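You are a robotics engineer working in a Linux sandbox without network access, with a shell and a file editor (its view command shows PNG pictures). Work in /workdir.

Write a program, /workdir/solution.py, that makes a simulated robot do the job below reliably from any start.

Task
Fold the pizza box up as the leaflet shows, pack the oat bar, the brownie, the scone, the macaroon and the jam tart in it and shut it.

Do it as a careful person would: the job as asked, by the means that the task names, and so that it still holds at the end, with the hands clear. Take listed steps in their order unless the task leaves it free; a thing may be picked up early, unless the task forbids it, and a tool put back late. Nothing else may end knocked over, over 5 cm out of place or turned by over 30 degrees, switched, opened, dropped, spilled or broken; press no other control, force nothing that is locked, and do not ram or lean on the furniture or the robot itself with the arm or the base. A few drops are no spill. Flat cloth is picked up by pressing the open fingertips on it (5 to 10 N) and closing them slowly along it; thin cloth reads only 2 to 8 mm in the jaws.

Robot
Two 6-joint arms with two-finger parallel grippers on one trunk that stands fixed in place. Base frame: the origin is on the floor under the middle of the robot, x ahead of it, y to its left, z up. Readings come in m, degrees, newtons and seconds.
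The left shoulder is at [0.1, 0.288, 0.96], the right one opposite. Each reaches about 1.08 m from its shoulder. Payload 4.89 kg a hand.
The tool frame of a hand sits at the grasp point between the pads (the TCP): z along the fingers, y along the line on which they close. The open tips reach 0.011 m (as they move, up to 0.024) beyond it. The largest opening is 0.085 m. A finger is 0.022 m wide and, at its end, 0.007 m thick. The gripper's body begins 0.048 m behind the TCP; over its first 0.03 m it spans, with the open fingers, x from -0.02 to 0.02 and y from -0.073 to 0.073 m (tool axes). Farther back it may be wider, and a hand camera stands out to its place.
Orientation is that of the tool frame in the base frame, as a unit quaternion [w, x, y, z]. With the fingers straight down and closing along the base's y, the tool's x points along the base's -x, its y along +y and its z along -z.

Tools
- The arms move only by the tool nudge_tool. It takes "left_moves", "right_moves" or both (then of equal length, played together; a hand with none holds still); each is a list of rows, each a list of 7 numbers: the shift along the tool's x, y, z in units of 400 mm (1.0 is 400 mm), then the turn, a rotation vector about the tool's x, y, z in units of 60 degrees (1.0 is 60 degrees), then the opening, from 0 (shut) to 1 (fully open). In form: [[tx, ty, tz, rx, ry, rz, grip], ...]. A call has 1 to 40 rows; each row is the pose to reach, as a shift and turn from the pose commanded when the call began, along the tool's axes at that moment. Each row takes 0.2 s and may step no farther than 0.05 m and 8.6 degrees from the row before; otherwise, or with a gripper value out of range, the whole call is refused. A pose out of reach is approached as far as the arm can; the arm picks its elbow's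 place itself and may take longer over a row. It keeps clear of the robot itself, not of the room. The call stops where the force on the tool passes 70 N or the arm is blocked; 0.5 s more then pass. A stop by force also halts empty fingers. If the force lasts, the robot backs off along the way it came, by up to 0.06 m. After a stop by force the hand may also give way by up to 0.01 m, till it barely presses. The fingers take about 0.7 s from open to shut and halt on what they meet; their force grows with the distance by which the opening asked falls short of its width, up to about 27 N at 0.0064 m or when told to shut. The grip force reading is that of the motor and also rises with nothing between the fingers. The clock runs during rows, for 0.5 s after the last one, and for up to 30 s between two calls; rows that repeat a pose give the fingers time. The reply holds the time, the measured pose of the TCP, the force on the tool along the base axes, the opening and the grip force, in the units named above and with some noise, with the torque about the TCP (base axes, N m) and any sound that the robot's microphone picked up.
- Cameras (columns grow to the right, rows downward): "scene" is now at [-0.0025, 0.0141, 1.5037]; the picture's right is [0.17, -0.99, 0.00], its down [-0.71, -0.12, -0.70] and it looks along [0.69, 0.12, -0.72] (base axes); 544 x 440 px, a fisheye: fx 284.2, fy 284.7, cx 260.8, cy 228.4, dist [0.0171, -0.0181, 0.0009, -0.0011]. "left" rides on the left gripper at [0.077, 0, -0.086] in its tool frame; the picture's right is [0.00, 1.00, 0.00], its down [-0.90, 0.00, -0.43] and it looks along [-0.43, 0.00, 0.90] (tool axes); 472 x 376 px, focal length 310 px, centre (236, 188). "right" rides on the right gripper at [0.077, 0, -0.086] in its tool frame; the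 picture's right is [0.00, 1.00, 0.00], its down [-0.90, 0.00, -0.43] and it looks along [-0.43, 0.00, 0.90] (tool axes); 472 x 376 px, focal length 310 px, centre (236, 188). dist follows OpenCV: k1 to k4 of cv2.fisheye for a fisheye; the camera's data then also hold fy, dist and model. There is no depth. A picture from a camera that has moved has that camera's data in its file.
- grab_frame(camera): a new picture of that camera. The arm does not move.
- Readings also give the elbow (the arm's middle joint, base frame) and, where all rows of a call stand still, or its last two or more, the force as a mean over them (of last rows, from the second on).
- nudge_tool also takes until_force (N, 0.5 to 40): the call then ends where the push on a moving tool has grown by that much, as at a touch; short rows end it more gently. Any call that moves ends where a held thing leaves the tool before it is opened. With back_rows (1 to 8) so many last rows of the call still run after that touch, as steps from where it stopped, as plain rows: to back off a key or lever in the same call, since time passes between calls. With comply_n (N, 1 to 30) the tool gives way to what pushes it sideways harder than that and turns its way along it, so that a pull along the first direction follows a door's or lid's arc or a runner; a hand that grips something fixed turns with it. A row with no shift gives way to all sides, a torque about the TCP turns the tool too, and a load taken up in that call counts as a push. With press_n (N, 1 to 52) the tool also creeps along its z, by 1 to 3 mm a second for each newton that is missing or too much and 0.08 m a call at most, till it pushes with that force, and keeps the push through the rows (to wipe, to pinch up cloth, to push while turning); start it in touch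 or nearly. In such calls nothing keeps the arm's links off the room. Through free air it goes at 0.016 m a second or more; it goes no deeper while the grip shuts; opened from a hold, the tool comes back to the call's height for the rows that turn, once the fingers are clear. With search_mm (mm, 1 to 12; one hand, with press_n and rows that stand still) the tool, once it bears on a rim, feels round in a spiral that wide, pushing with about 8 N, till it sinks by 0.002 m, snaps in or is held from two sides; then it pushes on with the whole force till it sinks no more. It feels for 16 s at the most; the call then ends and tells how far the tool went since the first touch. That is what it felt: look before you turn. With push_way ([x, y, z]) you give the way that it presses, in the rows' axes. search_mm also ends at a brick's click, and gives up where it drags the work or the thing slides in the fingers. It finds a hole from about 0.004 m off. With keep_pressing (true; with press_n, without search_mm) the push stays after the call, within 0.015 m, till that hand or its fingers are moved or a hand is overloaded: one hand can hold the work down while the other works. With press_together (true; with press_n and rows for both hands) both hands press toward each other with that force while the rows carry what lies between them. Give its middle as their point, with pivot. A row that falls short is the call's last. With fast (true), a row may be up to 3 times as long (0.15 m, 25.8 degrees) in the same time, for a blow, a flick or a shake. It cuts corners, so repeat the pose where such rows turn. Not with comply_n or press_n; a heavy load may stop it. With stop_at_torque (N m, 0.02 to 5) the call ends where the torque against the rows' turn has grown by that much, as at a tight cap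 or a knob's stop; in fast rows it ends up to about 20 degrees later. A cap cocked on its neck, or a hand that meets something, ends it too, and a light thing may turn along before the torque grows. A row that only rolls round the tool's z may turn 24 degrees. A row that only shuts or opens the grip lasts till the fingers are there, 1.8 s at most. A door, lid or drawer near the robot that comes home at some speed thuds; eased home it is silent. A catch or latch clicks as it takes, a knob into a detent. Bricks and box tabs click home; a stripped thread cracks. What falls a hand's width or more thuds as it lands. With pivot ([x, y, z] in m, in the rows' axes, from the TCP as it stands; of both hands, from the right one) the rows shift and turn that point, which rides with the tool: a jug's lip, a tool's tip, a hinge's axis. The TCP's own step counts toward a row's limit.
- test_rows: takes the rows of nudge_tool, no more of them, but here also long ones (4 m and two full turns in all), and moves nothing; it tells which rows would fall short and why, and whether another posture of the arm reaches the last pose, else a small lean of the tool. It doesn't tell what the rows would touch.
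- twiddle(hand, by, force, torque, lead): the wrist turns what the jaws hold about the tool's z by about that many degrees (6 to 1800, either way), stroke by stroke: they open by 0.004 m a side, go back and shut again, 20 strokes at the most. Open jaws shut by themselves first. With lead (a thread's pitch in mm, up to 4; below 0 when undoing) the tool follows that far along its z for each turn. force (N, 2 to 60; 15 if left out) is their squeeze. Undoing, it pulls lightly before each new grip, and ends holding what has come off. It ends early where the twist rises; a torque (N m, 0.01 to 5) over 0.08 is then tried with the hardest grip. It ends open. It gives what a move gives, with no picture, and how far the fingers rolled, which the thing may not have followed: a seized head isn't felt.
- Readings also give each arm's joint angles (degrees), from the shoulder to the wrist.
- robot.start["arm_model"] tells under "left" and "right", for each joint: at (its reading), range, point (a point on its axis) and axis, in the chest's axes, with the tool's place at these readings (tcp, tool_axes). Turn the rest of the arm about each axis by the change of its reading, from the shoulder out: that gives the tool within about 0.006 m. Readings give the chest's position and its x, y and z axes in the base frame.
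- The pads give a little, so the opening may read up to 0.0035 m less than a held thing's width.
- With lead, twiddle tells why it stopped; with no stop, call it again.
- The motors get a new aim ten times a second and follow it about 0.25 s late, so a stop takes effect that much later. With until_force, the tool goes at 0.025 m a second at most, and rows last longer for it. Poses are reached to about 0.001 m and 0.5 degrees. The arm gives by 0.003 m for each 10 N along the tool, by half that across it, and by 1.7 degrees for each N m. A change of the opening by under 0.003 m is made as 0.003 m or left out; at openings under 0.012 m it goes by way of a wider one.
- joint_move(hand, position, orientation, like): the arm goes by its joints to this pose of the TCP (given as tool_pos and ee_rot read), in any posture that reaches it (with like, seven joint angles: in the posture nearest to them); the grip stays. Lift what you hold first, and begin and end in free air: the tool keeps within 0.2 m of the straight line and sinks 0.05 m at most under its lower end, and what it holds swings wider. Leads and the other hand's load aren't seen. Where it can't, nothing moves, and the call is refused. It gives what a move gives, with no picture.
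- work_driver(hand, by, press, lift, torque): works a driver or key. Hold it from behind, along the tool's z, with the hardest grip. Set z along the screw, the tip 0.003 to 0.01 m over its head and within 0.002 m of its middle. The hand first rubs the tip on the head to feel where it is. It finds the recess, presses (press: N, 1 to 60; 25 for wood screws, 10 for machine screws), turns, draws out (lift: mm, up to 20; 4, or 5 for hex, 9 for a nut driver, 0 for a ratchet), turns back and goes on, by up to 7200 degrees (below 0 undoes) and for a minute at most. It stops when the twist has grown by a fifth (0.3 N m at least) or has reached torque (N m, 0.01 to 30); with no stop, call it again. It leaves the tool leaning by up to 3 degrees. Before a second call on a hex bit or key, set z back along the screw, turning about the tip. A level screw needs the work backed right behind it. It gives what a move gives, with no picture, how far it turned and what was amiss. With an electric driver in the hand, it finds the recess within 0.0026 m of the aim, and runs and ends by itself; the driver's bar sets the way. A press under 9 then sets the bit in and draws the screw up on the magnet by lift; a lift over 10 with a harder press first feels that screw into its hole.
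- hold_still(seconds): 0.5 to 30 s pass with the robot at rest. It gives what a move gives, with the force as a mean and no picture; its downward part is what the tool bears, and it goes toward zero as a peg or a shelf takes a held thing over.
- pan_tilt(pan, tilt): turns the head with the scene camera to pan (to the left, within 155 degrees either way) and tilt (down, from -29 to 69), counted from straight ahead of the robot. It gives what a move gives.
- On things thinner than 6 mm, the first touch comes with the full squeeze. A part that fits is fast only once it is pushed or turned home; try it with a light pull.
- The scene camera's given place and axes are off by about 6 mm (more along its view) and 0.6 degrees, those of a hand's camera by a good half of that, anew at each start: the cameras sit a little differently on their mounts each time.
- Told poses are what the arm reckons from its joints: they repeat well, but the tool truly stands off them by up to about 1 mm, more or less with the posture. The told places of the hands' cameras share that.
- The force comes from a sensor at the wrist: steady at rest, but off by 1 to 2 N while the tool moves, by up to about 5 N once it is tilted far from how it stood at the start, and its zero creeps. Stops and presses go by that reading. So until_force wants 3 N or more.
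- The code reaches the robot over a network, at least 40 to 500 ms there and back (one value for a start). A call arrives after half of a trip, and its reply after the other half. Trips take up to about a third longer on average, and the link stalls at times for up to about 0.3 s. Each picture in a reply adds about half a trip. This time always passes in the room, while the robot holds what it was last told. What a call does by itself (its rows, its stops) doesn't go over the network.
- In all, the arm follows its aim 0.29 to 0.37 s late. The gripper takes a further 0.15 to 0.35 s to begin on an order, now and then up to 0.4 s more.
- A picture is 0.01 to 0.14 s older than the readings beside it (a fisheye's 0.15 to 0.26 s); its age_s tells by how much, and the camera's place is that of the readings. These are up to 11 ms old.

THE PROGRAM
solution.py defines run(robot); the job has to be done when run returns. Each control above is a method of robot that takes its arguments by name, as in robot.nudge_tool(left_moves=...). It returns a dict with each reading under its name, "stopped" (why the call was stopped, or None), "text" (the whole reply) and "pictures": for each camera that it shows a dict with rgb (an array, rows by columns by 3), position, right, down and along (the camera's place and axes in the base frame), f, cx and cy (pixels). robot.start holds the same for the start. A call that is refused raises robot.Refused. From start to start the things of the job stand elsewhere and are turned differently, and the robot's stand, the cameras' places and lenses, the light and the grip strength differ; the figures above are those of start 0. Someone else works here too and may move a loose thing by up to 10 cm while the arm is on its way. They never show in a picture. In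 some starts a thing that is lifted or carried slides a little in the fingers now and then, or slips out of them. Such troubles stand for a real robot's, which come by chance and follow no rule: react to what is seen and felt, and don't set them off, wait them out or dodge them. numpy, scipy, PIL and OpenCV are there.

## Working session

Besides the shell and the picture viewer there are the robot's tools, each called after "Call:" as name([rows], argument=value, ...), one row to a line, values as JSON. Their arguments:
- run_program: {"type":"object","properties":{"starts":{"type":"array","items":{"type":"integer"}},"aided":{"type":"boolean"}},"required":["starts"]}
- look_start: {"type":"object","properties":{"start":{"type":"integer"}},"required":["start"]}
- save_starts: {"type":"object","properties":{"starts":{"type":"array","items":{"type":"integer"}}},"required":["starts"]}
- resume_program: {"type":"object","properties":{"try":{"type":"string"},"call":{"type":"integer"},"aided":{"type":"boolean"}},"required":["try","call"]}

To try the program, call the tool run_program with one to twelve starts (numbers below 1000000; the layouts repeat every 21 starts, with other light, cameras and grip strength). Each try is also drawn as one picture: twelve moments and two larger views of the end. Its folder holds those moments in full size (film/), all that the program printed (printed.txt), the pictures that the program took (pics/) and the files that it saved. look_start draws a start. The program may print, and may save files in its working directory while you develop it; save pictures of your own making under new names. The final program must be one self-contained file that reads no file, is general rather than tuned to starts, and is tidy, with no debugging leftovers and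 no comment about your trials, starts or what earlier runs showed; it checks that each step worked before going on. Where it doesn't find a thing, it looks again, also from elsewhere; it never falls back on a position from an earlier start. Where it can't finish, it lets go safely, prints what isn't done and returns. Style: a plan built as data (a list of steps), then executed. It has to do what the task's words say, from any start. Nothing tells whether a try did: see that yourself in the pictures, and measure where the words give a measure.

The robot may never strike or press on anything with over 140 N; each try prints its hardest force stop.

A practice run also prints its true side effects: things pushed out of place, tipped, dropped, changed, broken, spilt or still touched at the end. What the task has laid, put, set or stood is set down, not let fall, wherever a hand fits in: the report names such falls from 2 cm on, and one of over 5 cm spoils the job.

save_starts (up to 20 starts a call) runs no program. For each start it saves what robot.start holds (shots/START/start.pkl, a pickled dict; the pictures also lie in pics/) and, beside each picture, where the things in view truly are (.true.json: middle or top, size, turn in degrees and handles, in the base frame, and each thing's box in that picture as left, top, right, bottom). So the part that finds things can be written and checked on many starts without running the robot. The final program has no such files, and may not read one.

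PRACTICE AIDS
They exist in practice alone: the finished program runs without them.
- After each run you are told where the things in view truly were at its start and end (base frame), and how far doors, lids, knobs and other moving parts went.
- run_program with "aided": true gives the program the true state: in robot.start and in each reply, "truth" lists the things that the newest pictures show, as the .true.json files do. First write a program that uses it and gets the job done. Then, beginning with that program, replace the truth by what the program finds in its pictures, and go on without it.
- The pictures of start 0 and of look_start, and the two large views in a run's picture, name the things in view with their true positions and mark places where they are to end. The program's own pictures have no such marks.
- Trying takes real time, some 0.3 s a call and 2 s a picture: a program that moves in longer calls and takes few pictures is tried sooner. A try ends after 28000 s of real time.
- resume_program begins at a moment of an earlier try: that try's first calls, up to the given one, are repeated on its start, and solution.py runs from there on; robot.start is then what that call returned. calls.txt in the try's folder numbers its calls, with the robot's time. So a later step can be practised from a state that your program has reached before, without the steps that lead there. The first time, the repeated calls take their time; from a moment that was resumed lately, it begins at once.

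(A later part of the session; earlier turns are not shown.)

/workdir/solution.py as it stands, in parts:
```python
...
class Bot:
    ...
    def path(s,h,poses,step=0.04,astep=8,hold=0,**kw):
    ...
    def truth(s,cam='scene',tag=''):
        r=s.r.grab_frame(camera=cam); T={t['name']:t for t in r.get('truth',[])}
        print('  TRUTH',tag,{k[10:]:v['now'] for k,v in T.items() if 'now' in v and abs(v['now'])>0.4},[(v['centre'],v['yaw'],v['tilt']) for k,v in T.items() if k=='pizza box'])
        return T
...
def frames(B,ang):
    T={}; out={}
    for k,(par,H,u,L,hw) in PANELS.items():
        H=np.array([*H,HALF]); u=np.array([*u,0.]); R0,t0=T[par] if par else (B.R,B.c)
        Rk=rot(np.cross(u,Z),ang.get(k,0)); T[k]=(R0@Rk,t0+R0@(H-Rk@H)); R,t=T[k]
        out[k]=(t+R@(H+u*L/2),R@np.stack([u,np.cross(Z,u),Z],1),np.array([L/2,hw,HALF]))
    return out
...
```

```bash
mkdir -p /workdir/src; cd /workdir/src
cat > a_core.py <<'E'
import itertools
import math
from typing import NamedTuple

import cv2
import numpy as np
from scipy.spatial.transform import Rotation

X, Y, Z = np.eye(3)
HANDS = ("left", "right")
OTHER = {"left": "right", "right": "left"}


class Failed(Exception):
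    """A step did not do what it should."""


# ---------------------------------------------------------------- geometry

def unit(v):
    v = np.asarray(v, float)
    return v / math.sqrt(v @ v)


def cross(a, b):
    return np.array([a[1] * b[2] - a[2] * b[1], a[2] * b[0] - a[0] * b[2], a[0] * b[1] - a[1] * b[0]])


def level(v):
    return unit([v[0], v[1], 0.0])


def turn(axis, degrees):
    return cv2.Rodrigues(unit(axis) * math.radians(degrees))[0]


def swing(u, w, degrees):
    """The pair u, w turned so that u goes toward w."""
    c, s = math.cos(math.radians(degrees)), math.sin(math.radians(degrees))
    return u * c + w * s, w * c - u * s


def axes(z, x):
    """Tool axes with the fingers along z and the camera as near to the side x as can be."""
    z = unit(z)
    x = unit(x - z * (x @ z))
    return np.stack([x, cross(z, x), z], 1)


def leaning(toward, degrees):
    """Direction of the fingers when the wrist leans from the upright toward a side."""
    return -swing(Z, toward, degrees)[0]


def degrees_between(A, B):
    return math.degrees(Rotation.from_matrix(A.T @ B).magnitude())


class Pose(NamedTuple):
    p: np.ndarray
    R: np.ndarray
    grip: float = 0.0

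    def shifted(self, by):
        return Pose(self.p + by, self.R, self.grip)

    def opened(self, grip):
        return Pose(self.p, self.R, grip)


class Block(NamedTuple):
    centre: np.ndarray
    R: np.ndarray
    half: np.ndarray


# ---------------------------------------------------------------- the arms' shape

SHOULDER = {"left": np.array([0.06, 0.42, 0.96]), "right": np.array([0.06, -0.42, 0.96])}
MIRROR = {"left": -1.0, "right": 1.0}
UPPER_ARM, FOREARM, STROKE = 0.425, 0.392, 0.085
ROLL_LIMIT = 168
FINGER_BALLS = 8


def tip_depth(grip):
    return 0.024 - 0.013 * grip ** 2.6


def tip_corners(R, grip=0.0):
    """Corners of the fingertips, seen from the TCP."""
    inner = STROKE / 2 * grip
    ys = (-inner - 0.007, -inner, inner, inner + 0.007)
    return np.array([[x, y, tip_depth(grip)] for x in (-0.011, 0.011) for y in ys]) @ R.T


def tip_reach(R, way, grip=0.0):
    return float((tip_corners(R, grip) @ way).max())


def arm_joints(hand, p, z):
    """Places of the arm's joints and the wrist's axis for a tool at p along z; None if out of reach."""
    s = MIRROR[hand]
    flange = p - 0.242 * z
    out = flange - SHOULDER[hand]
    spread = math.hypot(out[0], out[1])
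    if spread < 0.22:
        return None
    ahead, side = swing(X, Y, math.degrees(math.atan2(out[1], out[0]) - s * math.asin(0.134 / spread)))
    axis = cross(z, side)
    if axis @ axis < 0.1:
        return None
    axis = unit(axis)
    wrist = flange - 0.1 * axis
    forearm_end = wrist - s * 0.127 * side
    far, high = (forearm_end - SHOULDER[hand]) @ ahead, forearm_end[2] - SHOULDER[hand][2]
    bend = (far * far + high * high - UPPER_ARM ** 2 - FOREARM ** 2) / (2 * UPPER_ARM * FOREARM)
    if not -0.9 < bend < 0.965:
        return None
    pitch = math.atan2(far, high) - math.atan2(FOREARM * math.sqrt(1 - bend * bend), UPPER_ARM + FOREARM * bend)
    shoulder = SHOULDER[hand] + s * 0.138 * side
    elbow = shoulder + UPPER_ARM * (math.sin(pitch) * ahead + math.cos(pitch) * Z)
    return np.array([shoulder, elbow, elbow - s * 0.131 * side, forearm_end, wrist, flange]), axis


def roll_of(hand, pose):
    """Angle of the last joint; None if the pose is out of reach."""
    arm = arm_joints(hand, pose.p, pose.R[:, 2])
    if arm is None:
        return None
    x, z = pose.R[:, 0], pose.R[:, 2]
    return math.degrees(math.atan2(x @ cross(arm[1], z), -x @ arm[1]))


def rolled_pose(hand, p, z, roll, grip):
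    arm = arm_joints(hand, p, z)
    return arm and Pose(p, axes(z, swing(-arm[1], cross(arm[1], z), roll)[0]), grip)


def hand_balls(grip):
    """Balls (x, y, z, radius) that cover the gripper, in tool axes; the fingers' ends come first."""
    w, t = STROKE / 2 * grip, tip_depth(grip)
    fingers, links = [], []
    for s in (-1, 1):
        knuckle = np.array([0, s * (w + 0.017), t - 0.051])
        crank = np.array([0, s * (0.055 + 0.007 * grip), -0.064 - 0.024 * grip])
        fingers += [(x, s * (w + 0.0035), t - 0.004, 0.005) for x in (-0.007, 0.007)]
        fingers += [(0, s * (w + 0.005), t - 0.016, 0.011), (0, s * (w + 0.008), t - 0.033, 0.012)]
        links += [(*knuckle, 0.018), (*((knuckle + crank) / 2 + s * 0.004 * Y), 0.016), (*crank, 0.014),
                  (0, s * 0.022, -0.083, 0.026)]
    body = [(0, 0, -0.068, 0.028), (0.077, 0, -0.086, 0.021), (0.052, 0, -0.1, 0.013), (-0.042, 0, -0.088, 0.025)]
    body += [(0, 0, z, 0.041) for z in (-0.115, -0.15, -0.185, -0.22)]
    return np.array(fingers + links + body)


def link_balls():
    """Each ball of the arm as a mix of its joints' places, and the balls' radii."""
    mix, radii, joint = [], [], np.eye(6)
    for k, (count, radius) in enumerate(((7, 0.06), (2, 0.062), (9, 0.045), (4, 0.045), (3, 0.045))):
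        mix += [joint[k] * (1 - t) + joint[k + 1] * t for t in np.linspace(0, 1, count)]
        radii += [radius] * count
    return np.array(mix + [1.2 * joint[4] - 0.2 * joint[5]]), np.array(radii + [0.043])


LINK_MIX, LINK_RADII = link_balls()


def balls(hand, pose):
    """Balls that cover the gripper and the arm; None if the pose is out of reach."""
    arm = arm_joints(hand, pose.p, pose.R[:, 2])
    if arm is None:
        return None
    gripper = hand_balls(pose.grip)
    gripper[:, :3] = pose.p + gripper[:, :3] @ pose.R.T
    return np.vstack([gripper, np.c_[LINK_MIX @ arm[0], LINK_RADII]])


def ball_gap(A, B):
    square = (A[:, :3] ** 2).sum(1)[:, None] + (B[:, :3] ** 2).sum(1) - 2 * A[:, :3] @ B[:, :3].T
    return float((np.sqrt(np.maximum(square, 0)) - A[:, 3:] - B[:, 3]).min())


def block_gap(A, blocks):
    if not blocks:
        return 1.0
    centre, R, half = (np.array(part) for part in zip(*blocks))
    out = np.abs((A[None, :, :3] - centre[:, None]) @ R) - half[:, None]
    return float((np.linalg.norm(np.maximum(out, 0), axis=2) + np.minimum(out.max(2), 0) - A[:, 3]).min())


# ---------------------------------------------------------------- driving the robot

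class Rig:
    """Turns poses in the base frame into the robot's relative rows and keeps the last readings."""

    def __init__(self, robot):
        self.robot = robot
        self.reading = robot.start
        self.aim = {hand: self.measured(hand, min(1.0, self.width(hand) / STROKE)) for hand in HANDS}

    def measured(self, hand, grip=0.0):
        w, x, y, z = self.reading[hand + "_ee_rot"]
        return Pose(self.place(hand), Rotation.from_quat([x, y, z, w]).as_matrix(), grip)

    def place(self, hand):
        return np.array(self.reading[hand + "_tool_pos"], float)

    def force(self, hand):
        return np.array(self.reading[hand + "_force"], float)

    def width(self, hand):
        return self.reading[hand + "_gripper_width"]

    def settle(self, hand):
        """In free air: take over the measured pose if stops or presses have shifted the commanded one."""
        aim = self.aim[hand]
        now = self.measured(hand, aim.grip)
        if np.linalg.norm(now.p - aim.p) > 0.0012 or degrees_between(now.R, aim.R) > 0.7:
            self.aim[hand] = now

    def move(self, hand, poses, step=0.04, dwell=0, **options):
        """Go through the poses in straight lines. Returns whether a touch that was asked for ended it."""
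        rows, last = [], self.aim[hand]
        for pose in poses:
            twist = Rotation.from_matrix(last.R.T @ pose.R).as_rotvec()
            count = max(1, math.ceil(np.linalg.norm(pose.p - last.p) / step - 1e-6),
                        math.ceil(math.degrees(np.linalg.norm(twist)) / 8.2))
            rows += [Pose(last.p + (pose.p - last.p) * t, last.R @ cv2.Rodrigues(twist * t)[0], pose.grip)
                     for t in np.arange(1, count + 1) / count]
            last = pose
        rows += [last] * dwell
        for first in range(0, len(rows), 40):
            part, origin = rows[first:first + 40], self.aim[hand]
            moves = [[*(origin.R.T @ (p - origin.p) / 0.4).tolist(),
                      *(Rotation.from_matrix(origin.R.T @ R).as_rotvec(degrees=True) / 60).tolist(), float(grip)]
                     for p, R, grip in part]
            self.reading = self.robot.nudge_tool(**{hand + "_moves": moves}, **options)
            self.aim[hand] = part[-1]
            why = self.reading["stopped"]
            if not why:
                continue
            self.aim[hand] = now = self.measured(hand, part[-1].grip)
            if "left the tool" in why:
                nearest = min(range(len(part)), key=lambda k: np.linalg.norm(part[k].p - now.p))
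                return self.move(hand, rows[first + nearest:], **options)
            if "until_force" in options and "limit" not in why:
                self.aim[hand] = Pose(now.p, part[-1].R, now.grip)
                return True
            raise Failed(f"the {hand} hand was stopped: {why}")
        return False

    def shift(self, hand, by, **options):
        return self.move(hand, [self.aim[hand].shifted(by)], **options)

    def grip(self, hand, opening, **options):
        self.move(hand, [self.aim[hand].opened(opening)], **options)

    def press(self, hand, newtons, way=-Z, rows=8, **options):
        push_way = (self.aim[hand].R.T @ way).tolist()
        self.move(hand, [self.aim[hand]] * rows, press_n=newtons, push_way=push_way, **options)

    def wait(self, seconds):
        while seconds > 0:
            self.reading = self.robot.hold_still(seconds=max(0.5, min(30, seconds)))
            seconds -= 30

E
cat > b_model.py <<'E'

# ---------------------------------------------------------------- the carton

CARD = 0.003


class Panel(NamedTuple):
    parent: str
    crease: tuple      # middle of the crease on the flat blank
    outward: tuple
    outline: tuple     # corners as (along the crease, away from it)

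    @property
    def length(self):
        return max(out for _, out in self.outline)


def both_ends(*half):
    return tuple(half) + tuple((-along, out) for along, out in reversed(half))


def carton_panels():
    """The blank: x leads away from the robot, y toward the front wall. Along a crease is outward turned left."""
    panels = {
        "base": Panel("", (0, -0.0965), (0, 1), both_ends((0.0915, 0), (0.0915, 0.193))),
        "front wall": Panel("base", (0, 0.0965), (0, 1), both_ends((0.0925, 0), (0.0925, 0.049))),
        "wall top": Panel("front wall", (0, 0.1455), (0, 1), both_ends((0.088, 0), (0.088, 0.006))),
        "inner wall": Panel("wall top", (0, 0.1515), (0, 1), both_ends((0.088, 0), (0.085, 0.047))),
        "back wall": Panel("base", (0, -0.0965), (0, -1), both_ends((0.0925, 0), (0.0925, 0.0505))),
        "lid": Panel("back wall", (0, -0.147), (0, -1), both_ends((0.087, 0), (0.087, 0.183))),
        "flap": Panel("lid", (0, -0.33), (0, -1), both_ends((0.081, 0), (0.069, 0.042))),
    }
    ear = ((-0.022, 0), (-0.022, 0.056), (0.012, 0.056), (0.022, 0.037), (0.022, 0))
    wing = ((-0.083, 0), (-0.068, 0.041), (0.04, 0.041), (0.066, 0.027), (0.079, 0.014), (0.085, 0))
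    for name, s in (("near", -1), ("far", 1)):
        side = f"{name} side"
        panels[side] = Panel("base", (s * 0.0915, 0), (s, 0), both_ends((0.0925, 0), (0.0925, 0.049)))
        panels[f"{name} wing"] = Panel("lid", (s * 0.087, -0.239), (s, 0), tuple((s * a, b) for a, b in wing))
        for end, e in (("front", 1), ("back", -1)):
            panels[f"{name} {end} ear"] = Panel(side, (s * 0.1165, e * 0.0925), (0, e),
                                                tuple((-s * e * a, b) for a, b in ear))
    return panels


PANELS = carton_panels()


class Carton:
    """Where the carton lies and how far each crease is folded."""

    def __init__(self, centre, yaw, angles=None):
        self.centre, self.yaw = np.array(centre, float), yaw
        self.angles = {**dict.fromkeys(PANELS, 0.0), **(angles or {})}
        self.x, self.y = swing(X, Y, yaw)
        self.frames = {}

    def at(self, x, y, z=0.0):
        return self.centre + x * self.x + y * self.y + z * Z

    def folded(self, angles):
        return Carton(self.centre, self.yaw, {**self.angles, **angles})

    def placed(self, centre, yaw):
        return Carton(centre, yaw, self.angles)

    def frame(self, name):
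        """Rotation and shift that take points of the flat blank to where this panel has them."""
        if not name:
            return np.stack([self.x, self.y, Z], 1), self.at(0, 0, CARD / 2)
        if name not in self.frames:
            panel = PANELS[name]
            R, t = self.frame(panel.parent)
            fold = turn(cross((*panel.outward, 0), Z), self.angles[name])
            pivot = np.array([*panel.crease, 0])
            self.frames[name] = R @ fold, t + R @ (pivot - fold @ pivot)
        return self.frames[name]

    def crease(self, name, along=0.0):
        """A point on a crease, the way its panel points while unfolded, and the way it folds."""
        panel = PANELS[name]
        R, t = self.frame(panel.parent)
        out, inner = R @ (*panel.outward, 0), R[:, 2]
        return t + R @ (*panel.crease, 0) + along * cross(inner, out), out, inner

    def plate(self, name):
        """The middle of a panel's crease and its axes: along the crease, away from it, to its inner face."""
        point, out, inner = self.crease(name)
        away, face = swing(out, inner, self.angles[name])
        return point, cross(inner, out), away, face

    def corners(self, name):
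        point, along, away, _ = self.plate(name)
        return point + np.array(PANELS[name].outline) @ [along, away]

    def blocks(self, without=()):
        """The panels that stand off the table."""
        found = []
        for name, panel in PANELS.items():
            point, along, away, face = self.plate(name)
            middle = point + away * panel.length / 2
            if name not in without and middle[2] > self.centre[2] + CARD:
                half = (max(abs(a) for a, _ in panel.outline), panel.length / 2, CARD / 2)
                found.append(Block(middle, np.stack([along, away, face], 1), np.array(half)))
        return found


def with_children(name):
    return [name] + [n for child, panel in PANELS.items() if panel.parent == name for n in with_children(child)]

E
cat > c_motion.py <<'E'

# ---------------------------------------------------------------- keeping clear

ROOMY = 0.02


class Option(NamedTuple):
    """One way to do a stroke: the hand, the poses it passes, a cost, and what the stroke needs to know."""
    hand: str
    poses: list
    cost: float = 0.0
    detail: object = None


def sweep(hand, poses):
    """The arm's balls at each pose; None if one is out of reach or the wrist would pass its limit."""
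    rolls = [roll_of(hand, pose) for pose in poses]
    if None in rolls or np.abs(np.unwrap(rolls, period=360)).max() > ROLL_LIMIT:
        return None
    return [balls(hand, pose) for pose in poses]


class Cell:
    """The robot together with what it knows of the table and the things on it."""

    def __init__(self, robot):
        self.rig = Rig(robot)
        self.table = None          # height of the table top
        self.edge = None           # a point on its front edge and the level direction away from it
        self.carton = None
        self.fixtures = {}         # blocks that must not be touched
        self.holder = None         # the hand that presses the carton down

    def room_gap(self, body, blocks=()):
        above = (body[FINGER_BALLS:, 2] - body[FINGER_BALLS:, 3]).min() - self.table
        return min(above, block_gap(body, [*self.fixtures.values(), *blocks]))

    def body(self, hand):
        pose = self.rig.aim[hand]
        for back in np.arange(0, 0.2, 0.01):
            body = balls(hand, pose.shifted(back * unit(SHOULDER[hand] - pose.p)))
            if body is not None:
                return body
        return hand_balls(pose.grip) * [0, 0, 0, 1] + [*pose.p, 0.1]

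    # Routes

    def blend(self, hand, start, goal, vias):
        """Poses from start to goal by way of (share of the turn, place) points; None if out of reach."""
        rolls = [roll_of(hand, start), roll_of(hand, goal)]
        if rolls[0] is None:
            rolls[0] = MIRROR[hand] * self.rig.reading[hand + "_joint angles"][-1]
        tilt = math.degrees(math.acos(np.clip(start.R[:, 2] @ goal.R[:, 2], -1, 1)))
        stops, poses = [(0.0, start.p), *vias, (1.0, goal.p)], []
        for (t0, p0), (t1, p1) in zip(stops, stops[1:]):
            count = math.ceil(max(np.linalg.norm(p1 - p0) / 0.03,
                                  (t1 - t0) * math.hypot(tilt, rolls[1] - rolls[0]) / 7, 1))
            for k in np.arange(1, count + 1) / count:
                t = t0 + (t1 - t0) * k
                poses.append(rolled_pose(hand, p0 + (p1 - p0) * k, unit(start.R[:, 2] * (1 - t) + goal.R[:, 2] * t),
                                         rolls[0] * (1 - t) + rolls[1] * t, goal.grip))
                if poses[-1] is None:
                    return None
        return poses

    def route(self, hand, goal, load=0.0):
        """The shortest way found that keeps clear of everything; load is how far a held thing hangs down."""
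        start, other = self.rig.aim[hand], self.body(OTHER[hand])
        blocks = self.carton.blocks() if self.carton else []

        def gap(pose):
            body = balls(hand, pose)
            if body is None:
                return ROOMY
            low = body[:FINGER_BALLS, 2].min() - load - self.table - 0.01
            body[:FINGER_BALLS, 3] += load
            return min(self.room_gap(body, blocks), ball_gap(body, other), low)

        wanted = min(ROOMY, gap(start) - 0.003, gap(goal) - 0.003)
        home = level(SHOULDER[hand] - (start.p + goal.p) / 2)
        chance, tries = np.random.default_rng(0), [[]]
        for size in np.linspace(0.03, 0.3, 240):
            shares = np.sort(chance.choice([0, 0, 0.25, 0.5, 0.75, 1, 1], chance.integers(1, 4)))
            tries.append([(chance.choice([t, 0.5]) if len(shares) == 1 else t, start.p + (goal.p - start.p) * t
                           + size * (chance.uniform(0, 1) * Z + chance.uniform(-0.1, 1) * home
                                     + chance.uniform(-1, 1) * cross(Z, home))) for t in shares])
        best, best_gap = None, 0.0
        for vias in tries:
            poses = self.blend(hand, start, goal, vias)
            if poses is None:
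                continue
            least = 1.0
            for k in chance.permutation(len(poses)):
                least = min(least, gap(poses[k]))
                if least < min(best_gap, wanted):
                    break
            if least >= wanted:
                return poses
            if least > best_gap:
                best, best_gap = poses, least
        return best if best_gap > 0.006 else None

    def travel(self, hand, goal, load=0.0):
        if hand == self.holder:
            self.let_go()
        self.rig.settle(hand)
        poses = self.route(hand, goal, load)
        if poses is None and self.holder:
            self.let_go()
        if poses is None and self.park(OTHER[hand]):
            poses = self.route(hand, goal, load)
        if poses is None:
            raise Failed(f"no free way for the {hand} hand")
        self.rig.move(hand, poses, step=0.045)
        self.rig.settle(hand)

    def park(self, hand):
        """Take a hand back to its own side, high above the table."""
        if hand == self.holder:
            self.let_go()
        self.rig.settle(hand)
        place = SHOULDER[hand] + [0.36, -MIRROR[hand] * 0.03, 0.1]
        roll = np.clip(roll_of(hand, self.rig.aim[hand]) or 0, -120, 120)
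        poses = self.route(hand, rolled_pose(hand, place, -Z, roll, self.rig.aim[hand].grip))
        if poses:
            self.rig.move(hand, poses, step=0.045)
        return bool(poses)

    # Sharing the work between the hands

    def rank(self, options, blocks):
        """The options that can be done, best first, each with its score and the balls that it sweeps."""
        ranked = []
        for option in options:
            bodies = sweep(option.hand, option.poses)
            if bodies is not None:
                gap = min(self.room_gap(body, blocks) for body in bodies)
                if gap > 0.001:
                    ranked.append((min(gap, ROOMY) - option.cost, option, np.vstack(bodies)))
        return sorted(ranked, key=lambda entry: -entry[0])

    def alone(self, options, blocks=()):
        """Choose a one-handed stroke, clear the other hand out of its way and go to its first pose."""
        ranked = self.rank(options, blocks)
        if not ranked:
            raise Failed("it is out of reach")
        _, option, swept = ranked[0]
        self.let_go()
        if ball_gap(swept, self.body(OTHER[option.hand])) < 2 * ROOMY:
            self.park(OTHER[option.hand])
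        self.travel(option.hand, option.poses[0])
        return option

    def holds(self, hand, spots):
        """Ways to press the carton down with two fingertips at one of the spots."""
        for k, spot in enumerate(spots):
            point = self.carton.at(*spot, CARD)
            home = level(SHOULDER[hand] - point)
            for veer, lean, flip in itertools.product(range(-80, 81, 20), (12, 25, 35, 43), (1, -1)):
                toward = turn(Z, veer) @ home
                R = axes(leaning(toward, lean), flip * toward)
                p = point - R[:, 2] * tip_depth(0.5)
                p[2] = point[2] + tip_reach(R, -Z, 0.5)
                pose = Pose(p, R, 0.5)
                yield Option(hand, [pose.shifted(0.075 * Z), pose], 0.001 * k + 0.00005 * abs(lean - 25))

    def team(self, options, spots, moving, states):
        """Choose a stroke and a hold that keep clear of each other, and of the carton in the states that it passes."""
        passed = [block for state in states for block in self.carton.folded(state).blocks()]
        strokes = self.rank(options, self.carton.blocks(without=moving))
        best = (-1.0, None, None, None)
        for hand in HANDS:
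            own = [stroke for stroke in strokes if stroke[1].hand == hand][:10]
            if not own:
                continue
            holds = self.rank(self.holds(OTHER[hand], spots), passed)[:90]
            if self.holder == OTHER[hand] and any(np.linalg.norm(self.carton.at(*spot) - self.held_at()) < 0.02
                                                  for spot in spots):
                body = self.body(self.holder)
                if block_gap(body, passed) > 0.004:
                    holds.append((min(block_gap(body, passed), ROOMY) + 0.008, None, body))
            for (score, option, swept), (hold_score, hold, body) in itertools.product(own, holds):
                if score + hold_score + 1.5 * ROOMY > best[0]:
                    gap = ball_gap(swept, body)
                    total = score + hold_score + 1.5 * min(gap, ROOMY)
                    if gap > 0.006 and total > best[0]:
                        best = (total, option, hold, body)
        if best[1] is None:
            raise Failed("the hands cannot both get at it")
        return best[1:]

    def together(self, options, spots, moving, states):
        """Choose as team does, press the carton down and go to the stroke's first pose."""
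        option, hold, body = self.team(options, spots, moving, states)
        if hold:
            self.let_go()
            if ball_gap(body, self.body(option.hand)) < ROOMY:
                self.park(option.hand)
            self.travel(hold.hand, hold.poses[0])
            self.rig.move(hold.hand, [hold.poses[1].shifted(0.003 * Z)], step=0.025)
            self.holder = hold.hand
        if hold or self.rig.force(self.holder)[2] < 25:
            self.rig.press(self.holder, 40, keep_pressing=True)
        self.travel(option.hand, option.poses[0])
        if not self.holder:
            raise Failed("the holding hand was in the way")
        return option

    def held_at(self):
        pose = self.rig.aim[self.holder]
        return pose.p + pose.R[:, 2] * tip_depth(pose.grip)

    def let_go(self):
        hand, self.holder = self.holder, None
        if hand:
            self.rig.shift(hand, 0.035 * Z, step=0.012)
            self.rig.settle(hand)
            self.rig.shift(hand, (self.table + 0.095 - self.rig.aim[hand].p[2]) * Z)

E
cat > d_fold.py <<'E'

# ---------------------------------------------------------------- folding strokes

GIVE = 0.00036     # how far the arm yields sideways, in m for each N


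def finger_axes(out, leans):
    """Tool axes that turn the shut fingers' narrow side toward a crease, each with a cost."""
    for (outward, sideways), flip in itertools.product(leans, (1, -1)):
        z = -Z - out * math.tan(math.radians(outward)) - cross(Z, out) * math.tan(math.radians(sideways))
        yield axes(z, flip * out), 0.0004 * abs(outward) + 0.0003 * abs(sideways)


def against_edge(R, point, out):
    """The pose in which the shut fingers stand at the height of a point and touch it from the side."""
    along = cross(Z, out)
    return Pose(point + out * tip_reach(R, -out) + Z * tip_reach(R, -Z) - along * (R[:, 2] @ along) * tip_depth(0), R)


def lift_edge(cell, name, alongs, spots, to=55):
    """Pry a flat panel off the table: push on its edge toward the crease and take it up by friction."""
    rig, length = cell.rig, PANELS[name].length
    options = []
    for hand, along in itertools.product(HANDS, alongs):
        crease, out, _ = cell.carton.crease(name, along)
        edge = crease + out * length - Z * CARD / 2
        for R, cost in finger_axes(out, itertools.product((0, -8, 5), (0, -12, 12, -24, 24))):
            pose = against_edge(R, edge, out)
            lifted = pose.shifted(length * (swing(out, Z, to)[0] - out))
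            options.append(Option(hand, [pose.shifted(0.01 * out + 0.06 * Z), pose.shifted(0.01 * out), lifted],
                                  2 * cost + 0.001 * alongs.index(along), out))
    hand, poses, _, out = cell.together(options, spots, with_children(name), [{name: to}])
    rig.move(hand, [poses[1].shifted(0.004 * Z)], step=0.025)
    if rig.shift(hand, -0.009 * Z, step=0.001, until_force=4):
        rig.shift(hand, 0.0004 * Z, dwell=1)
    else:
        rig.shift(hand, 0.002 * Z, dwell=1)
    idle = rig.force(hand)
    if not rig.shift(hand, -0.018 * out, step=0.001, until_force=4):
        raise Failed(f"the edge of the {name} was not felt")
    push = 0.0
    for _ in range(3):
        if push < 15:
            rig.shift(hand, -out * (17 - max(push, 3)) * GIVE * 1.1, step=0.002, dwell=2)
            push = (rig.force(hand) - idle) @ out
    start = rig.aim[hand]
    radius = length - (rig.place(hand) - start.p) @ out
    rig.move(hand, [start.shifted(radius * (swing(out, Z, a)[0] - out)) for a in np.arange(3, to + 1, 3)], dwell=1)
    note("lifted", name, round(push, 1), (rig.force(hand) - idle).round(1))
    rig.move(hand, [rig.aim[hand].shifted(0.04 * out + 0.005 * Z), rig.aim[hand].shifted(0.04 * out + 0.03 * Z)],
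             step=0.02)
    cell.carton = cell.carton.folded({name: 0.42 * to})


def behind_panel(R, crease, out, length, angle, lap=0.01):
    """The pose in which the shut fingers bear on the outer face of a panel that stands at this angle."""
    away, face = swing(out, Z, angle)
    up, along = -R[:, 2], cross(Z, out)
    up = unit(up - along * (up @ along))
    point = crease + length * away - face * CARD / 2 - lap * (up if up @ face > 0 else away)
    corners = tip_corners(R)
    p = point - corners[np.argmax(corners @ (face - out if angle < 90 else face))]
    p -= along * ((p + R[:, 2] * tip_depth(0) - crease) @ along)
    p[2] = max(p[2], crease[2] + tip_reach(R, -Z))
    return Pose(p, R)


def push_over(cell, name, alongs, spots, to, seconds):
    """Push a lifted panel well past the upright and keep it there, so that it springs back to about upright."""
    rig, length, now = cell.rig, PANELS[name].length, cell.carton.angles[name]
    options = []
    for hand, along in itertools.product(HANDS, alongs):
        crease, out, _ = cell.carton.crease(name, along)
        for R, cost in finger_axes(out, itertools.product((0, -12, 15, 28), (0, -15, 15, -28, 28))):
            arc = [behind_panel(R, crease, out, length, a) for a in (max(now - 12, 8), 60, 90, 115, to)]
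            first = arc[0].shifted(0.008 * out)
            options.append(Option(hand, [first.shifted(0.05 * Z), first, *arc, arc[2].shifted(0.05 * Z)],
                                  cost + 0.001 * alongs.index(along), (crease, out)))
    hand, poses, _, (crease, out) = cell.together(options, spots, with_children(name),
                                                  [{name: a} for a in (60, 90, 115, to)])
    arc = [behind_panel(poses[0].R, crease, out, length, a) for a in np.arange(to, max(now - 12, 8), -5)]
    rig.move(hand, [poses[1], *arc[::-1]], step=0.02, dwell=1)
    note("pushed", name, rig.force(hand))
    probe(cell)
    rig.wait(seconds)
    back = [behind_panel(poses[0].R, crease, out, length, a) for a in np.arange(to, 69, -8)]
    rig.move(hand, [*back, back[-1].shifted(0.05 * Z)], step=0.025)
    cell.carton = cell.carton.folded({name: 88})


def fold_ear(cell, name, spots, to=145, seconds=5):
    """Pinch an ear from above and turn it about its crease."""
    rig, side = cell.rig, PANELS[name].parent
    upright = cell.carton.folded({side: 86})
    crease, out, inner = upright.crease(name)
    up = upright.plate(side)[2]

    def pinch(angle, flip, grip=0.0):
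        away = swing(out, inner, angle)[0]
        return Pose(crease + 0.031 * away + (0.007 + tip_depth(0)) * up, axes(-up, flip * away), grip)

    now = cell.carton.angles[name]
    options = [Option(hand, [pinch(now, flip, 0.5).shifted(0.045 * up), pinch(now, flip, 0.5),
                             *(pinch(a, flip) for a in (45, 80, 115, to)), pinch(80, flip, 0.2).shifted(0.045 * up)],
                      0.0, flip) for hand in HANDS for flip in (1, -1)]
    hand, poses, _, flip = cell.together(options, spots, with_children(side), [{name: a} for a in (now, 90, to)])
    rig.move(hand, [poses[1]], step=0.025)
    rig.grip(hand, 0)
    if not 0.001 < rig.width(hand) < 0.006:
        note("width", rig.width(hand))
    rig.move(hand, [pinch(a, flip) for a in np.linspace(now, to, 20)])
    note("ear", name, rig.width(hand), rig.force(hand))
    probe(cell)
    rig.wait(seconds)
    rig.move(hand, [pinch(a, flip) for a in np.linspace(to, 80, 9)])
    rig.grip(hand, 0.2)
    rig.move(hand, [poses[-1]], step=0.025)
    cell.carton = cell.carton.folded({name: 80})

E
cat > dev.py <<'E'

# ---- development aids
NAMES={n:'pizza box '+n.replace('near wing','right lid wing').replace('far wing','left lid wing').replace('near','right').replace('far','left').replace('flap','lid flap') for n in PANELS if n!='base'}
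SHORT={n:''.join(w[0] for w in n.split()) for n in NAMES}; SHORT.update({'far wing':'fwg','near wing':'nwg','flap':'flap','lid':'lid'})
SEEN={}
def note(*a): print(' ',*[np.round(x,4) if isinstance(x,(np.ndarray,float)) else x for x in a])
def probe(cell,cam='scene',tag='',adopt=False):
    r=cell.rig.robot.grab_frame(camera=cam)
    if 'truth' not in r: return {}
    T={t['name']:t for t in r['truth']}
    ch={SHORT[n]:round(T[k]['now']) for n,k in NAMES.items() if k in T and abs(T[k]['now']-SEEN.get(n,0))>0.8}
    SEEN.update({n:T[k]['now'] for n,k in NAMES.items() if k in T and SHORT[n] in ch})
    b=T.get('pizza box'); print('   T%.0f'%r['t'],tag,ch,(b['centre'][:2],b['yaw'],b['tilt']) if b else '','hold',cell.holder and cell.rig.force(cell.holder))
    if adopt: adopt_truth(cell,T)
    return T
def adopt_truth(cell,T):
    M={'pizza box':('centre',0,0),'pizza box right side':('pivot',-0.0915,0),'pizza box left side':('pivot',0.0915,0),'pizza box front wall':('pivot',0,0.0965),'pizza box back wall':('pivot',0,-0.0965)}
    A=np.array([v[1:] for k,v in M.items() if k in T]); B=np.array([T[k][v[0]][:2] for k,v in M.items() if k in T])
    ang={**(cell.carton.angles if cell.carton else {}),**{n:T[k]['now'] for n,k in NAMES.items() if k in T}}
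    if len(A)<2:
        cell.carton=cell.carton.folded(ang); return
    a,b=A-A.mean(0),B-B.mean(0); psi=math.degrees(math.atan2((a[:,0]*b[:,1]-a[:,1]*b[:,0]).sum(),(a*b).sum()))
    cell.carton=Carton([*(B.mean(0)-turn(Z,psi)[:2,:2]@A.mean(0)),0.74],psi,ang)
def setup10(robot,c,psi,ang,holder=None):
    cell=Cell(robot); cell.table=0.74; cell.edge=(np.array([0.59,0,0.74]),X); cell.carton=Carton([*c,0.74],psi,ang); cell.holder=holder; SEEN.update(ang)
    cell.fixtures={'leaflet':Block(np.array([0.983,-0.011,0.888]),turn(Z,-92),np.array([0.21,0.0575,0.148])),'board':Block(np.array([0.807,0.406,0.758]),turn(Z,-104),np.array([0.0825,0.13,0.018]))}
    for h in HANDS:
        g=cell.rig.aim[h].grip; cell.rig.aim[h]=cell.rig.aim[h].opened(0.5 if h==holder else 0 if g<0.02 else g)
    return cell
E
cat > ../build.sh <<'E'
#!/bin/sh
cd /workdir/src; cat a_core.py b_model.py c_motion.py d_fold.py dev.py exp.py > ../solution.py; python3 -m py_compile ../solution.py
E
chmod +x ../build.sh
cat > exp.py <<'E'
def run(robot):
    cell=setup10(robot,[0.699,-0.001],2.3,{'near side':75.5,'far side':75.5,'inner wall':18.5,'wall top':2},'right')
    cell.rig.shift('left',0.08*Z)
    for name,s,t in (('near side',-1,60),('far side',1,120)):
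        push_over(cell,name,[s*0.05,-s*0.05,0],[(-s*0.015,-0.02),(-s*0.02,0.02),(-s*0.03,0)],141,t); probe(cell,adopt=True)
    for name,s,e in (('far front ear',1,1),('near front ear',-1,1),('near back ear',-1,-1),('far back ear',1,-1)):
        fold_ear(cell,name,[(0,-e*0.02),(-s*0.02,-e*0.035),(0,0)]); probe(cell,adopt=True)
E
../build.sh; cd ..; python3 - <<'E'
import json
for i in (10,14):
    import sys; sys.path.insert(0,'tools')
    from cam import truth
    T=truth(i); print({k:v for k,v in T.items() if k in('leaflet','serving board')})
E
```

```text
{'serving board': {'name': 'serving board', 'centre': [0.807, 0.406, 0.745], 'size': [0.165, 0.26, 0.01], 'yaw': -104.0, 'tilt': 0, 'foot_top_z': [0.74, 0.75], 'box': [450, 279, 472, 316]}}
{'leaflet': {'name': 'leaflet', 'centre': [0.69, -0.7, 0.888], 'size': [0.42, 0.115, 0.296], 'yaw': -135.0, 'tilt': 0, 'foot_top_z': [0.74, 1.036], 'box': [0, 196, 213, 376]}}
```

```bash
cd /workdir; cat > tools/mock.py <<'E'
import numpy as np, pickle, sys, time, importlib.util
from scipy.spatial.transform import Rotation as Rot
def load():
    sp=importlib.util.spec_from_file_location('sol','/workdir/solution.py'); m=importlib.util.module_from_spec(sp); sp.loader.exec_module(m); return m
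class Mock:
    class Refused(Exception): pass
    def __init__(s,start=10,poses=None):
        s.start=pickle.load(open(f'/workdir/shots/{start}/start.pkl','rb')); s.t=0; s.n=0; s.P={}; s.f={'left':[0,0,0],'right':[0,0,0]}
        for h in('left','right'):
            w,x,y,z=s.start[h+'_ee_rot']; s.P[h]=[np.array(s.start[h+'_tool_pos']),Rot.from_quat([x,y,z,w]).as_matrix(),1.0]
        if poses:
            s.P.update({h:list(v) for h,v in poses.items()}); s.start={**s.start,**s.read()}
    def read(s,stopped=None):
        r={'t':s.t,'stopped':stopped,'text':'','pictures':{}}; s.n+=1
        for h,(p,R,g) in s.P.items():
            x,y,z,w=Rot.from_matrix(R).as_quat(); r.update({h+'_tool_pos':list(p),h+'_ee_rot':[w,x,y,z],h+'_force':s.f[h],h+'_moment':[0,0,0],h+'_gripper_width':max(g*0.085,0.003),h+'_finger_force':0,h+'_joint angles':[0]*7})
        return r
    def nudge_tool(s,left_moves=None,right_moves=None,until_force=None,press_n=None,**kw):
        for h,rows in(('left',left_moves),('right',right_moves)):
            if not rows: continue
            assert len(rows)<=40; p0,R0,_=s.P[h]; p,R=p0,R0
            for r in rows[:max(1,len(rows)//2)] if until_force else rows:
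                q=p0+R0@np.array(r[:3])*0.4; Q=R0@Rot.from_rotvec(np.array(r[3:6])*60,degrees=True).as_matrix()
                assert np.linalg.norm(q-p)<0.05 and Rot.from_matrix(R.T@Q).magnitude()<np.radians(8.6) and 0<=r[6]<=1,(r,np.linalg.norm(q-p))
                p,R=q,Q; s.t+=0.2
            s.P[h]=[p,R,r[6]]; s.f[h]=[0,0,press_n or 0]
        s.t+=0.8; return s.read('touch' if until_force else None)
    def hold_still(s,seconds): s.t+=seconds; return s.read()
    def grab_frame(s,camera): return s.read()
    def pan_tilt(s,**k): return s.read()
E
cat > tools/m1.py <<'E'
import sys; sys.path.insert(0,'/workdir/tools')
from mock import *
S=load(); X,Y,Z=np.eye(3)
r=Mock(10,{'left':(np.array([0.69,0.2,0.80]),S.axes(-Z,Y),0),'right':(np.array([0.6998,-0.0202,0.7644]),S.axes(S.leaning(-Y,35),Y),0.5)})
tog=S.Cell.together
def t2(self,*a):
    t=time.time(); o=tog(self,*a); h=self.holder; P=self.rig.aim[h]
    print('  >',o.hand,o.poses[1].R[:,2].round(2),'| holder',h,(self.carton.frame('')[0].T@(self.held_at()-self.carton.centre)).round(3)[:2],P.R[:,2].round(2),'cpu %.1f'%(time.time()-t)); return o
S.Cell.together=t2
S.probe=lambda *a,**k:{}; S.note=lambda *a:None
t=time.time(); S.run(r); print('sim',r.t,'calls',r.n,'cpu',time.time()-t)
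E
python3 tools/m1.py
```

```text
  > left [ 0.  0. -1.] | holder right [ 0.015 -0.02 ] [-0.15  0.39 -0.91] cpu 0.4
  > left [ 0. -0. -1.] | holder right [-0.015 -0.02 ] [-0.02  0.42 -0.91] cpu 0.3
  > left [-0.07 -0.   -1.  ] | holder right [-0.015 -0.02 ] [-0.02  0.42 -0.91] cpu 0.1
  > left [ 0.07  0.   -1.  ] | holder right [-0.015 -0.02 ] [-0.02  0.42 -0.91] cpu 0.1
  > right [ 0.07  0.   -1.  ] | holder left [-0.    0.02] [-0.02 -0.42 -0.91] cpu 0.2
  > right [-0.07 -0.   -1.  ] | holder left [-0.02   0.035] [-0.02 -0.42 -0.91] cpu 0.1
sim 331.1999999999973 calls 67 cpu 1.2290449142456055
```

Call:
resume_program(try="021_start10", call=119, aided=true)

```text
start 10: the program crashed; ended at 251 s after 10 calls; force stops 0; side effects: bake box is still touched; bake box right side is still touched; picture: runs/027_start10/film.png
truly, at the start (base frame, m): pizza box middle [0.763, 0.003, 0.741], turned -180.0 degrees; oat bar middle [0.866, 0.435, 0.76], turned -18.0 degrees; pizza box inside top [0.763, 0.001, 0.743], turned -180.0 degrees; brownie middle [0.769, 0.458, 0.762], turned -98.0 degrees; scone middle [0.883, 0.345, 0.763], turned -84.0 degrees; macaroon middle [0.797, 0.363, 0.763], turned 166.0 degrees; jam tart middle [0.712, 0.386, 0.76], turned 166.0 degrees; pizza box right back ear middle [0.648, -0.119, 0.741], turned to 0.0 degrees (shut 90.0, open 0.0); pizza box right side middle [0.647, 0.002, 0.741], turned to 0.0 degrees (shut 90.0, open 0.0); pizza box right lid wing middle [0.658, -0.24, 0.741], turned to 0.0 degrees (shut 90.0, open 0.0); pizza box back wall middle [0.764, -0.119, 0.741], turned to -0.0 degrees (shut 90.0, open 0.0); pizza box right front ear middle [0.646, 0.124, 0.741], turned to -0.0 degrees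 (shut 90.0, open 0.0); pizza box lid middle [0.765, -0.236, 0.741], turned to 0.0 degrees (shut 90.0, open 0.0); pizza box front wall middle [0.763, 0.124, 0.741], turned to -0.0 degrees (shut 90.0, open 0.0); serving board middle [0.807, 0.406, 0.745], turned -104.0 degrees
truly, at the end (base frame, m): pizza box middle [0.699, 0.001, 0.741], turned -177.0 degrees; pizza box inside top [0.699, -0.001, 0.743], turned -177.0 degrees; pizza box right side middle [0.626, -0.003, 0.758], turned to 137.5 degrees (shut 90.0, open 0.0); pizza box right front ear middle [0.618, 0.119, 0.761], turned to -5.8 degrees (shut 90.0, open 0.0); pizza box left side middle [0.796, 0.005, 0.766], turned to 75.4 degrees (shut 90.0, open 0.0); pizza box back wall middle [0.704, -0.121, 0.741], turned to 0.2 degrees (shut 90.0, open 0.0); pizza box front wall middle [0.693, 0.122, 0.741], turned to -0.0 degrees (shut 90.0, open 0.0); pizza box left back ear middle [0.802, -0.116, 0.766], turned to -0.2 degrees (shut 90.0, open 0.0); pizza box right back ear middle [0.629, -0.124, 0.76], turned to -5.8 degrees (shut 90.0, open 0.0); pizza box wall top middle [0.692, 0.151, 0.742], turned to 1.9 degrees (shut 90.0, open 0.0); pizza box inner wall middle [0.691, 0.177, 0.75], turned to 18.5 degrees (shut 90.0, open 0.0); pizza box left front ear middle [0.791, 0.127, 0.766], turned to 0.1 degrees (shut 90.0, open 0.0); pizza box lid middle [0.709, -0.237, 0.742], turned to -0.1 degrees (shut 90.0, open 0.0); pizza box left lid wing middle [0.816, -0.236, 0.742], turned to 0.2 degrees (shut 90.0, open 0.0); pizza box right lid wing middle [0.603, -0.246, 0.742], turned to 0.2 degrees (shut 90.0, open 0.0); leaflet middle [0.983, -0.011, 0.888], turned -92.0 degrees
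truly, parts that move: pizza box right back ear turns from 90 (shut) to 0 (open) degrees: 0 at the start, -5.8 to 0 on the way, -5.8 at the end; pizza box right side turns from 90 (shut) to 0 (open) degrees: 0 at the start, 0 to 137.5 on the way, 137.5 at the end; pizza box right lid wing turns from 90 (shut) to 0 (open) degrees: 0 at the start, 0 to 0.2 on the way, 0.2 at the end; pizza box back wall turns from 90 (shut) to 0 (open) degrees: -0 at the start, -0 to 0.3 on the way, 0.2 at the end; pizza box right front ear turns from 90 (shut) to 0 (open) degrees: -0 at the start, -5.8 to 1.2 on the way, -5.8 at the end; pizza box lid turns from 90 (shut) to 0 (open) degrees: 0 at the start, -0.3 to 0 on the way, -0.1 at the end; pizza box front wall turns from 90 (shut) to 0 (open) degrees: -0 at the start, -0 to 0.6 on the way, -0 at the end; pizza box inner wall turns from 90 (shut) to 0 (open) degrees: 18.5 at the start, 18.5 to 18.5 on the way, 18.5 at the end
  pushed near side [-6.4  0.2  4.1]
Traceback (most recent call last):
  File "solution.py", line 747, in run
    push_over(cell,name,[s*0.05,-s*0.05,0],[(-s*0.015,-0.02),(-s*0.02,0.02),(-s*0.03,0)],141,t); probe(cell,adopt=True)
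    ~~~~~~~~~^^^^^^^^^^^^^^^^^^^^^^^^^^^^^^^^^^^^^^^^^^^^^^^^^^^^^^^^^^^^^^^^^^^^^^^^^^^^^^^^^^
  File "solution.py", line 678, in push_over
    probe(cell)
    ~~~~~^^^^^^
  File "solution.py", line 726, in probe
    b=T.get('pizza box'); print('   T%.0f'%r['t'],tag,ch,(b['centre'][:2],b['yaw'],b['tilt']) if b else '','hold',cell.holder and cell.rig.force(cell.holder))
                                           ~^^^^^
KeyError: 't'
```

```bash
cd /workdir; sed -i "s/print('   T%.0f'%r\['t'\]/print('   T%.0f'%cell.rig.reading.get('t',0)/" src/dev.py; ./build.sh
```

```text
(no output)
```

Call:
resume_program(try="021_start10", call=119, aided=true)

```text
start 10: the program ran to its end; ended at 581 s after 82 calls; force stops 0; side effects: bake box is still touched; picture: runs/028_start10/film.png
truly, at the start (base frame, m): pizza box middle [0.763, 0.003, 0.741], turned -180.0 degrees; oat bar middle [0.866, 0.435, 0.76], turned -18.0 degrees; pizza box inside top [0.763, 0.001, 0.743], turned -180.0 degrees; brownie middle [0.769, 0.458, 0.762], turned -98.0 degrees; scone middle [0.883, 0.345, 0.763], turned -84.0 degrees; macaroon middle [0.797, 0.363, 0.763], turned 166.0 degrees; jam tart middle [0.712, 0.386, 0.76], turned 166.0 degrees; pizza box right back ear middle [0.648, -0.119, 0.741], turned to 0.0 degrees (shut 90.0, open 0.0); pizza box right side middle [0.647, 0.002, 0.741], turned to 0.0 degrees (shut 90.0, open 0.0); pizza box right lid wing middle [0.658, -0.24, 0.741], turned to 0.0 degrees (shut 90.0, open 0.0); pizza box back wall middle [0.764, -0.119, 0.741], turned to -0.0 degrees (shut 90.0, open 0.0); pizza box right front ear middle [0.646, 0.124, 0.741], turned to -0.0 degrees (shut 90.0, open 0.0); pizza box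 lid middle [0.765, -0.236, 0.741], turned to 0.0 degrees (shut 90.0, open 0.0); pizza box front wall middle [0.763, 0.124, 0.741], turned to -0.0 degrees (shut 90.0, open 0.0); serving board middle [0.807, 0.406, 0.745], turned -104.0 degrees
truly, at the end (base frame, m): pizza box middle [0.703, 0.001, 0.741], turned -177.0 degrees; pizza box inside top [0.703, 0.0, 0.743], turned -177.0 degrees; pizza box right front ear middle [0.631, 0.095, 0.77], turned to 80.2 degrees (shut 90.0, open 0.0); pizza box left back ear middle [0.776, -0.092, 0.77], turned to 81.2 degrees (shut 90.0, open 0.0); pizza box front wall middle [0.696, 0.123, 0.741], turned to 0.0 degrees (shut 90.0, open 0.0); pizza box right side middle [0.609, -0.004, 0.766], turned to 82.9 degrees (shut 90.0, open 0.0); pizza box left front ear middle [0.764, 0.103, 0.77], turned to 80.3 degrees (shut 90.0, open 0.0); pizza box wall top middle [0.694, 0.151, 0.742], turned to 2.0 degrees (shut 90.0, open 0.0); pizza box left side middle [0.798, 0.007, 0.766], turned to 81.8 degrees (shut 90.0, open 0.0); pizza box back wall middle [0.71, -0.12, 0.741], turned to 0.1 degrees (shut 90.0, open 0.0); pizza box inner wall middle [0.693, 0.177, 0.75], turned to 18.3 degrees (shut 90.0, open 0.0); pizza box left lid wing middle [0.824, -0.234, 0.742], turned to 0.1 degrees (shut 90.0, open 0.0); pizza box lid middle [0.717, -0.237, 0.742], turned to -0.1 degrees (shut 90.0, open 0.0); leaflet middle [0.983, -0.011, 0.888], turned -92.0 degrees; pizza box right lid wing middle [0.611, -0.246, 0.742], turned to 0.1 degrees (shut 90.0, open 0.0); pizza box lid flap middle [0.724, -0.348, 0.742], turned to 0.0 degrees (shut 90.0, open 0.0)
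truly, parts that move: pizza box right back ear turns from 90 (shut) to 0 (open) degrees: 0 at the start, -8.4 to 143.6 on the way, 143.6 at the end; pizza box right side turns from 90 (shut) to 0 (open) degrees: 0 at the start, 0 to 138.3 on the way, 82.9 at the end; pizza box right lid wing turns from 90 (shut) to 0 (open) degrees: 0 at the start, 0 to 0.2 on the way, 0.1 at the end; pizza box back wall turns from 90 (shut) to 0 (open) degrees: -0 at the start, -0 to 0.3 on the way, 0.1 at the end; pizza box right front ear turns from 90 (shut) to 0 (open) degrees: -0 at the start, -8.4 to 145.4 on the way, 80.2 at the end; pizza box lid turns from 90 (shut) to 0 (open) degrees: 0 at the start, -0.3 to 0 on the way, -0.1 at the end; pizza box front wall turns from 90 (shut) to 0 (open) degrees: -0 at the start, -0 to 0.6 on the way, 0 at the end; pizza box inner wall turns from 90 (shut) to 0 (open) degrees: 18.5 at the start, 18.3 to 18.5 on the way, 18.3 at the end
  pushed near side [-7.4  1.3  4.1]
   T251  {'ns': 138, 'nfe': -7, 'nbe': -7} ([0.698, 0.0], -177.0, 0) hold [-6.5  0.  40.6]
   T316  {'ns': 82, 'nfe': -1, 'nbe': -1} ([0.7, 0.001], -177.0, 0) hold [-6.1 -0.8 39.3]
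  pushed far side [5.7 0.  2.6]
   T333  {'fs': 136, 'ffe': -3} ([0.7, 0.001], -177.0, 0) hold [-8.  -0.7 41. ]
   T459  {'fs': 81, 'ffe': -1} ([0.701, 0.001], -177.0, 0) hold [-6.2  1.  39.3]
  ear far front ear 0.0027 [-0.2  0.  -0.1]
   T472  {'fs': 86, 'ffe': 145} ([0.701, 0.001], -177.0, 0) hold [-6.6  0.8 40.2]
   T483  {'fs': 82, 'ffe': 80} ([0.702, 0.001], -177.0, 0) hold [-6.1  0.8 39.1]
  ear near front ear 0.0032 [0.1 5.4 0.8]
   T495  {'ns': 86, 'nfe': 145} ([0.702, 0.001], -177.0, 0) hold [-5.9  0.8 39. ]
   T506  {'ns': 83, 'nfe': 80} ([0.702, 0.001], -177.0, 0) hold [-5.6  0.5 38.9]
  ear near back ear 0.0032 [ -1.4 -12.7  -0.6]
   T538  {'ns': 87} ([0.702, 0.001], -177.0, 0) hold [-5.9  1.4 40.6]
   T549  {'ns': 83} ([0.703, 0.001], -177.0, 0) hold [-5.3  1.9 39.9]
  ear far back ear 0.0032 [-0.3 -8.   0.2]
   T570  {'fs': 86, 'fbe': 145} ([0.703, 0.001], -177.0, 0) hold [-4.   3.5 39.8]
   T581  {'fs': 82, 'fbe': 81} ([0.703, 0.001], -177.0, 0) hold [-3.6  3.2 39. ]
```

```bash
cd /workdir; ls runs/028_start10/pics | tail -4; ls runs/028_start10/film; python3 -c "
from PIL import Image
import glob
f=sorted(glob.glob('runs/028_start10/pics/*scene.png'))[-4:]
W=Image.new('RGB',(1200,800))
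for k,x in enumerate(f): W.paste(Image.open(x).crop((190,150,400,290)).resize((600,400),Image.LANCZOS),(600*(k%2),400*(k//2)))
W.save('view/a.png')"
```

```text
238_scene.json
238_scene.png
243_scene.json
243_scene.png
00_225s.png
01_251s.png
02_313s.png
03_333s.png
04_364s.png
05_425s.png
06_459s.png
07_483s.png
08_506s.png
09_538s.png
10_570s.png
11_581s.png
```

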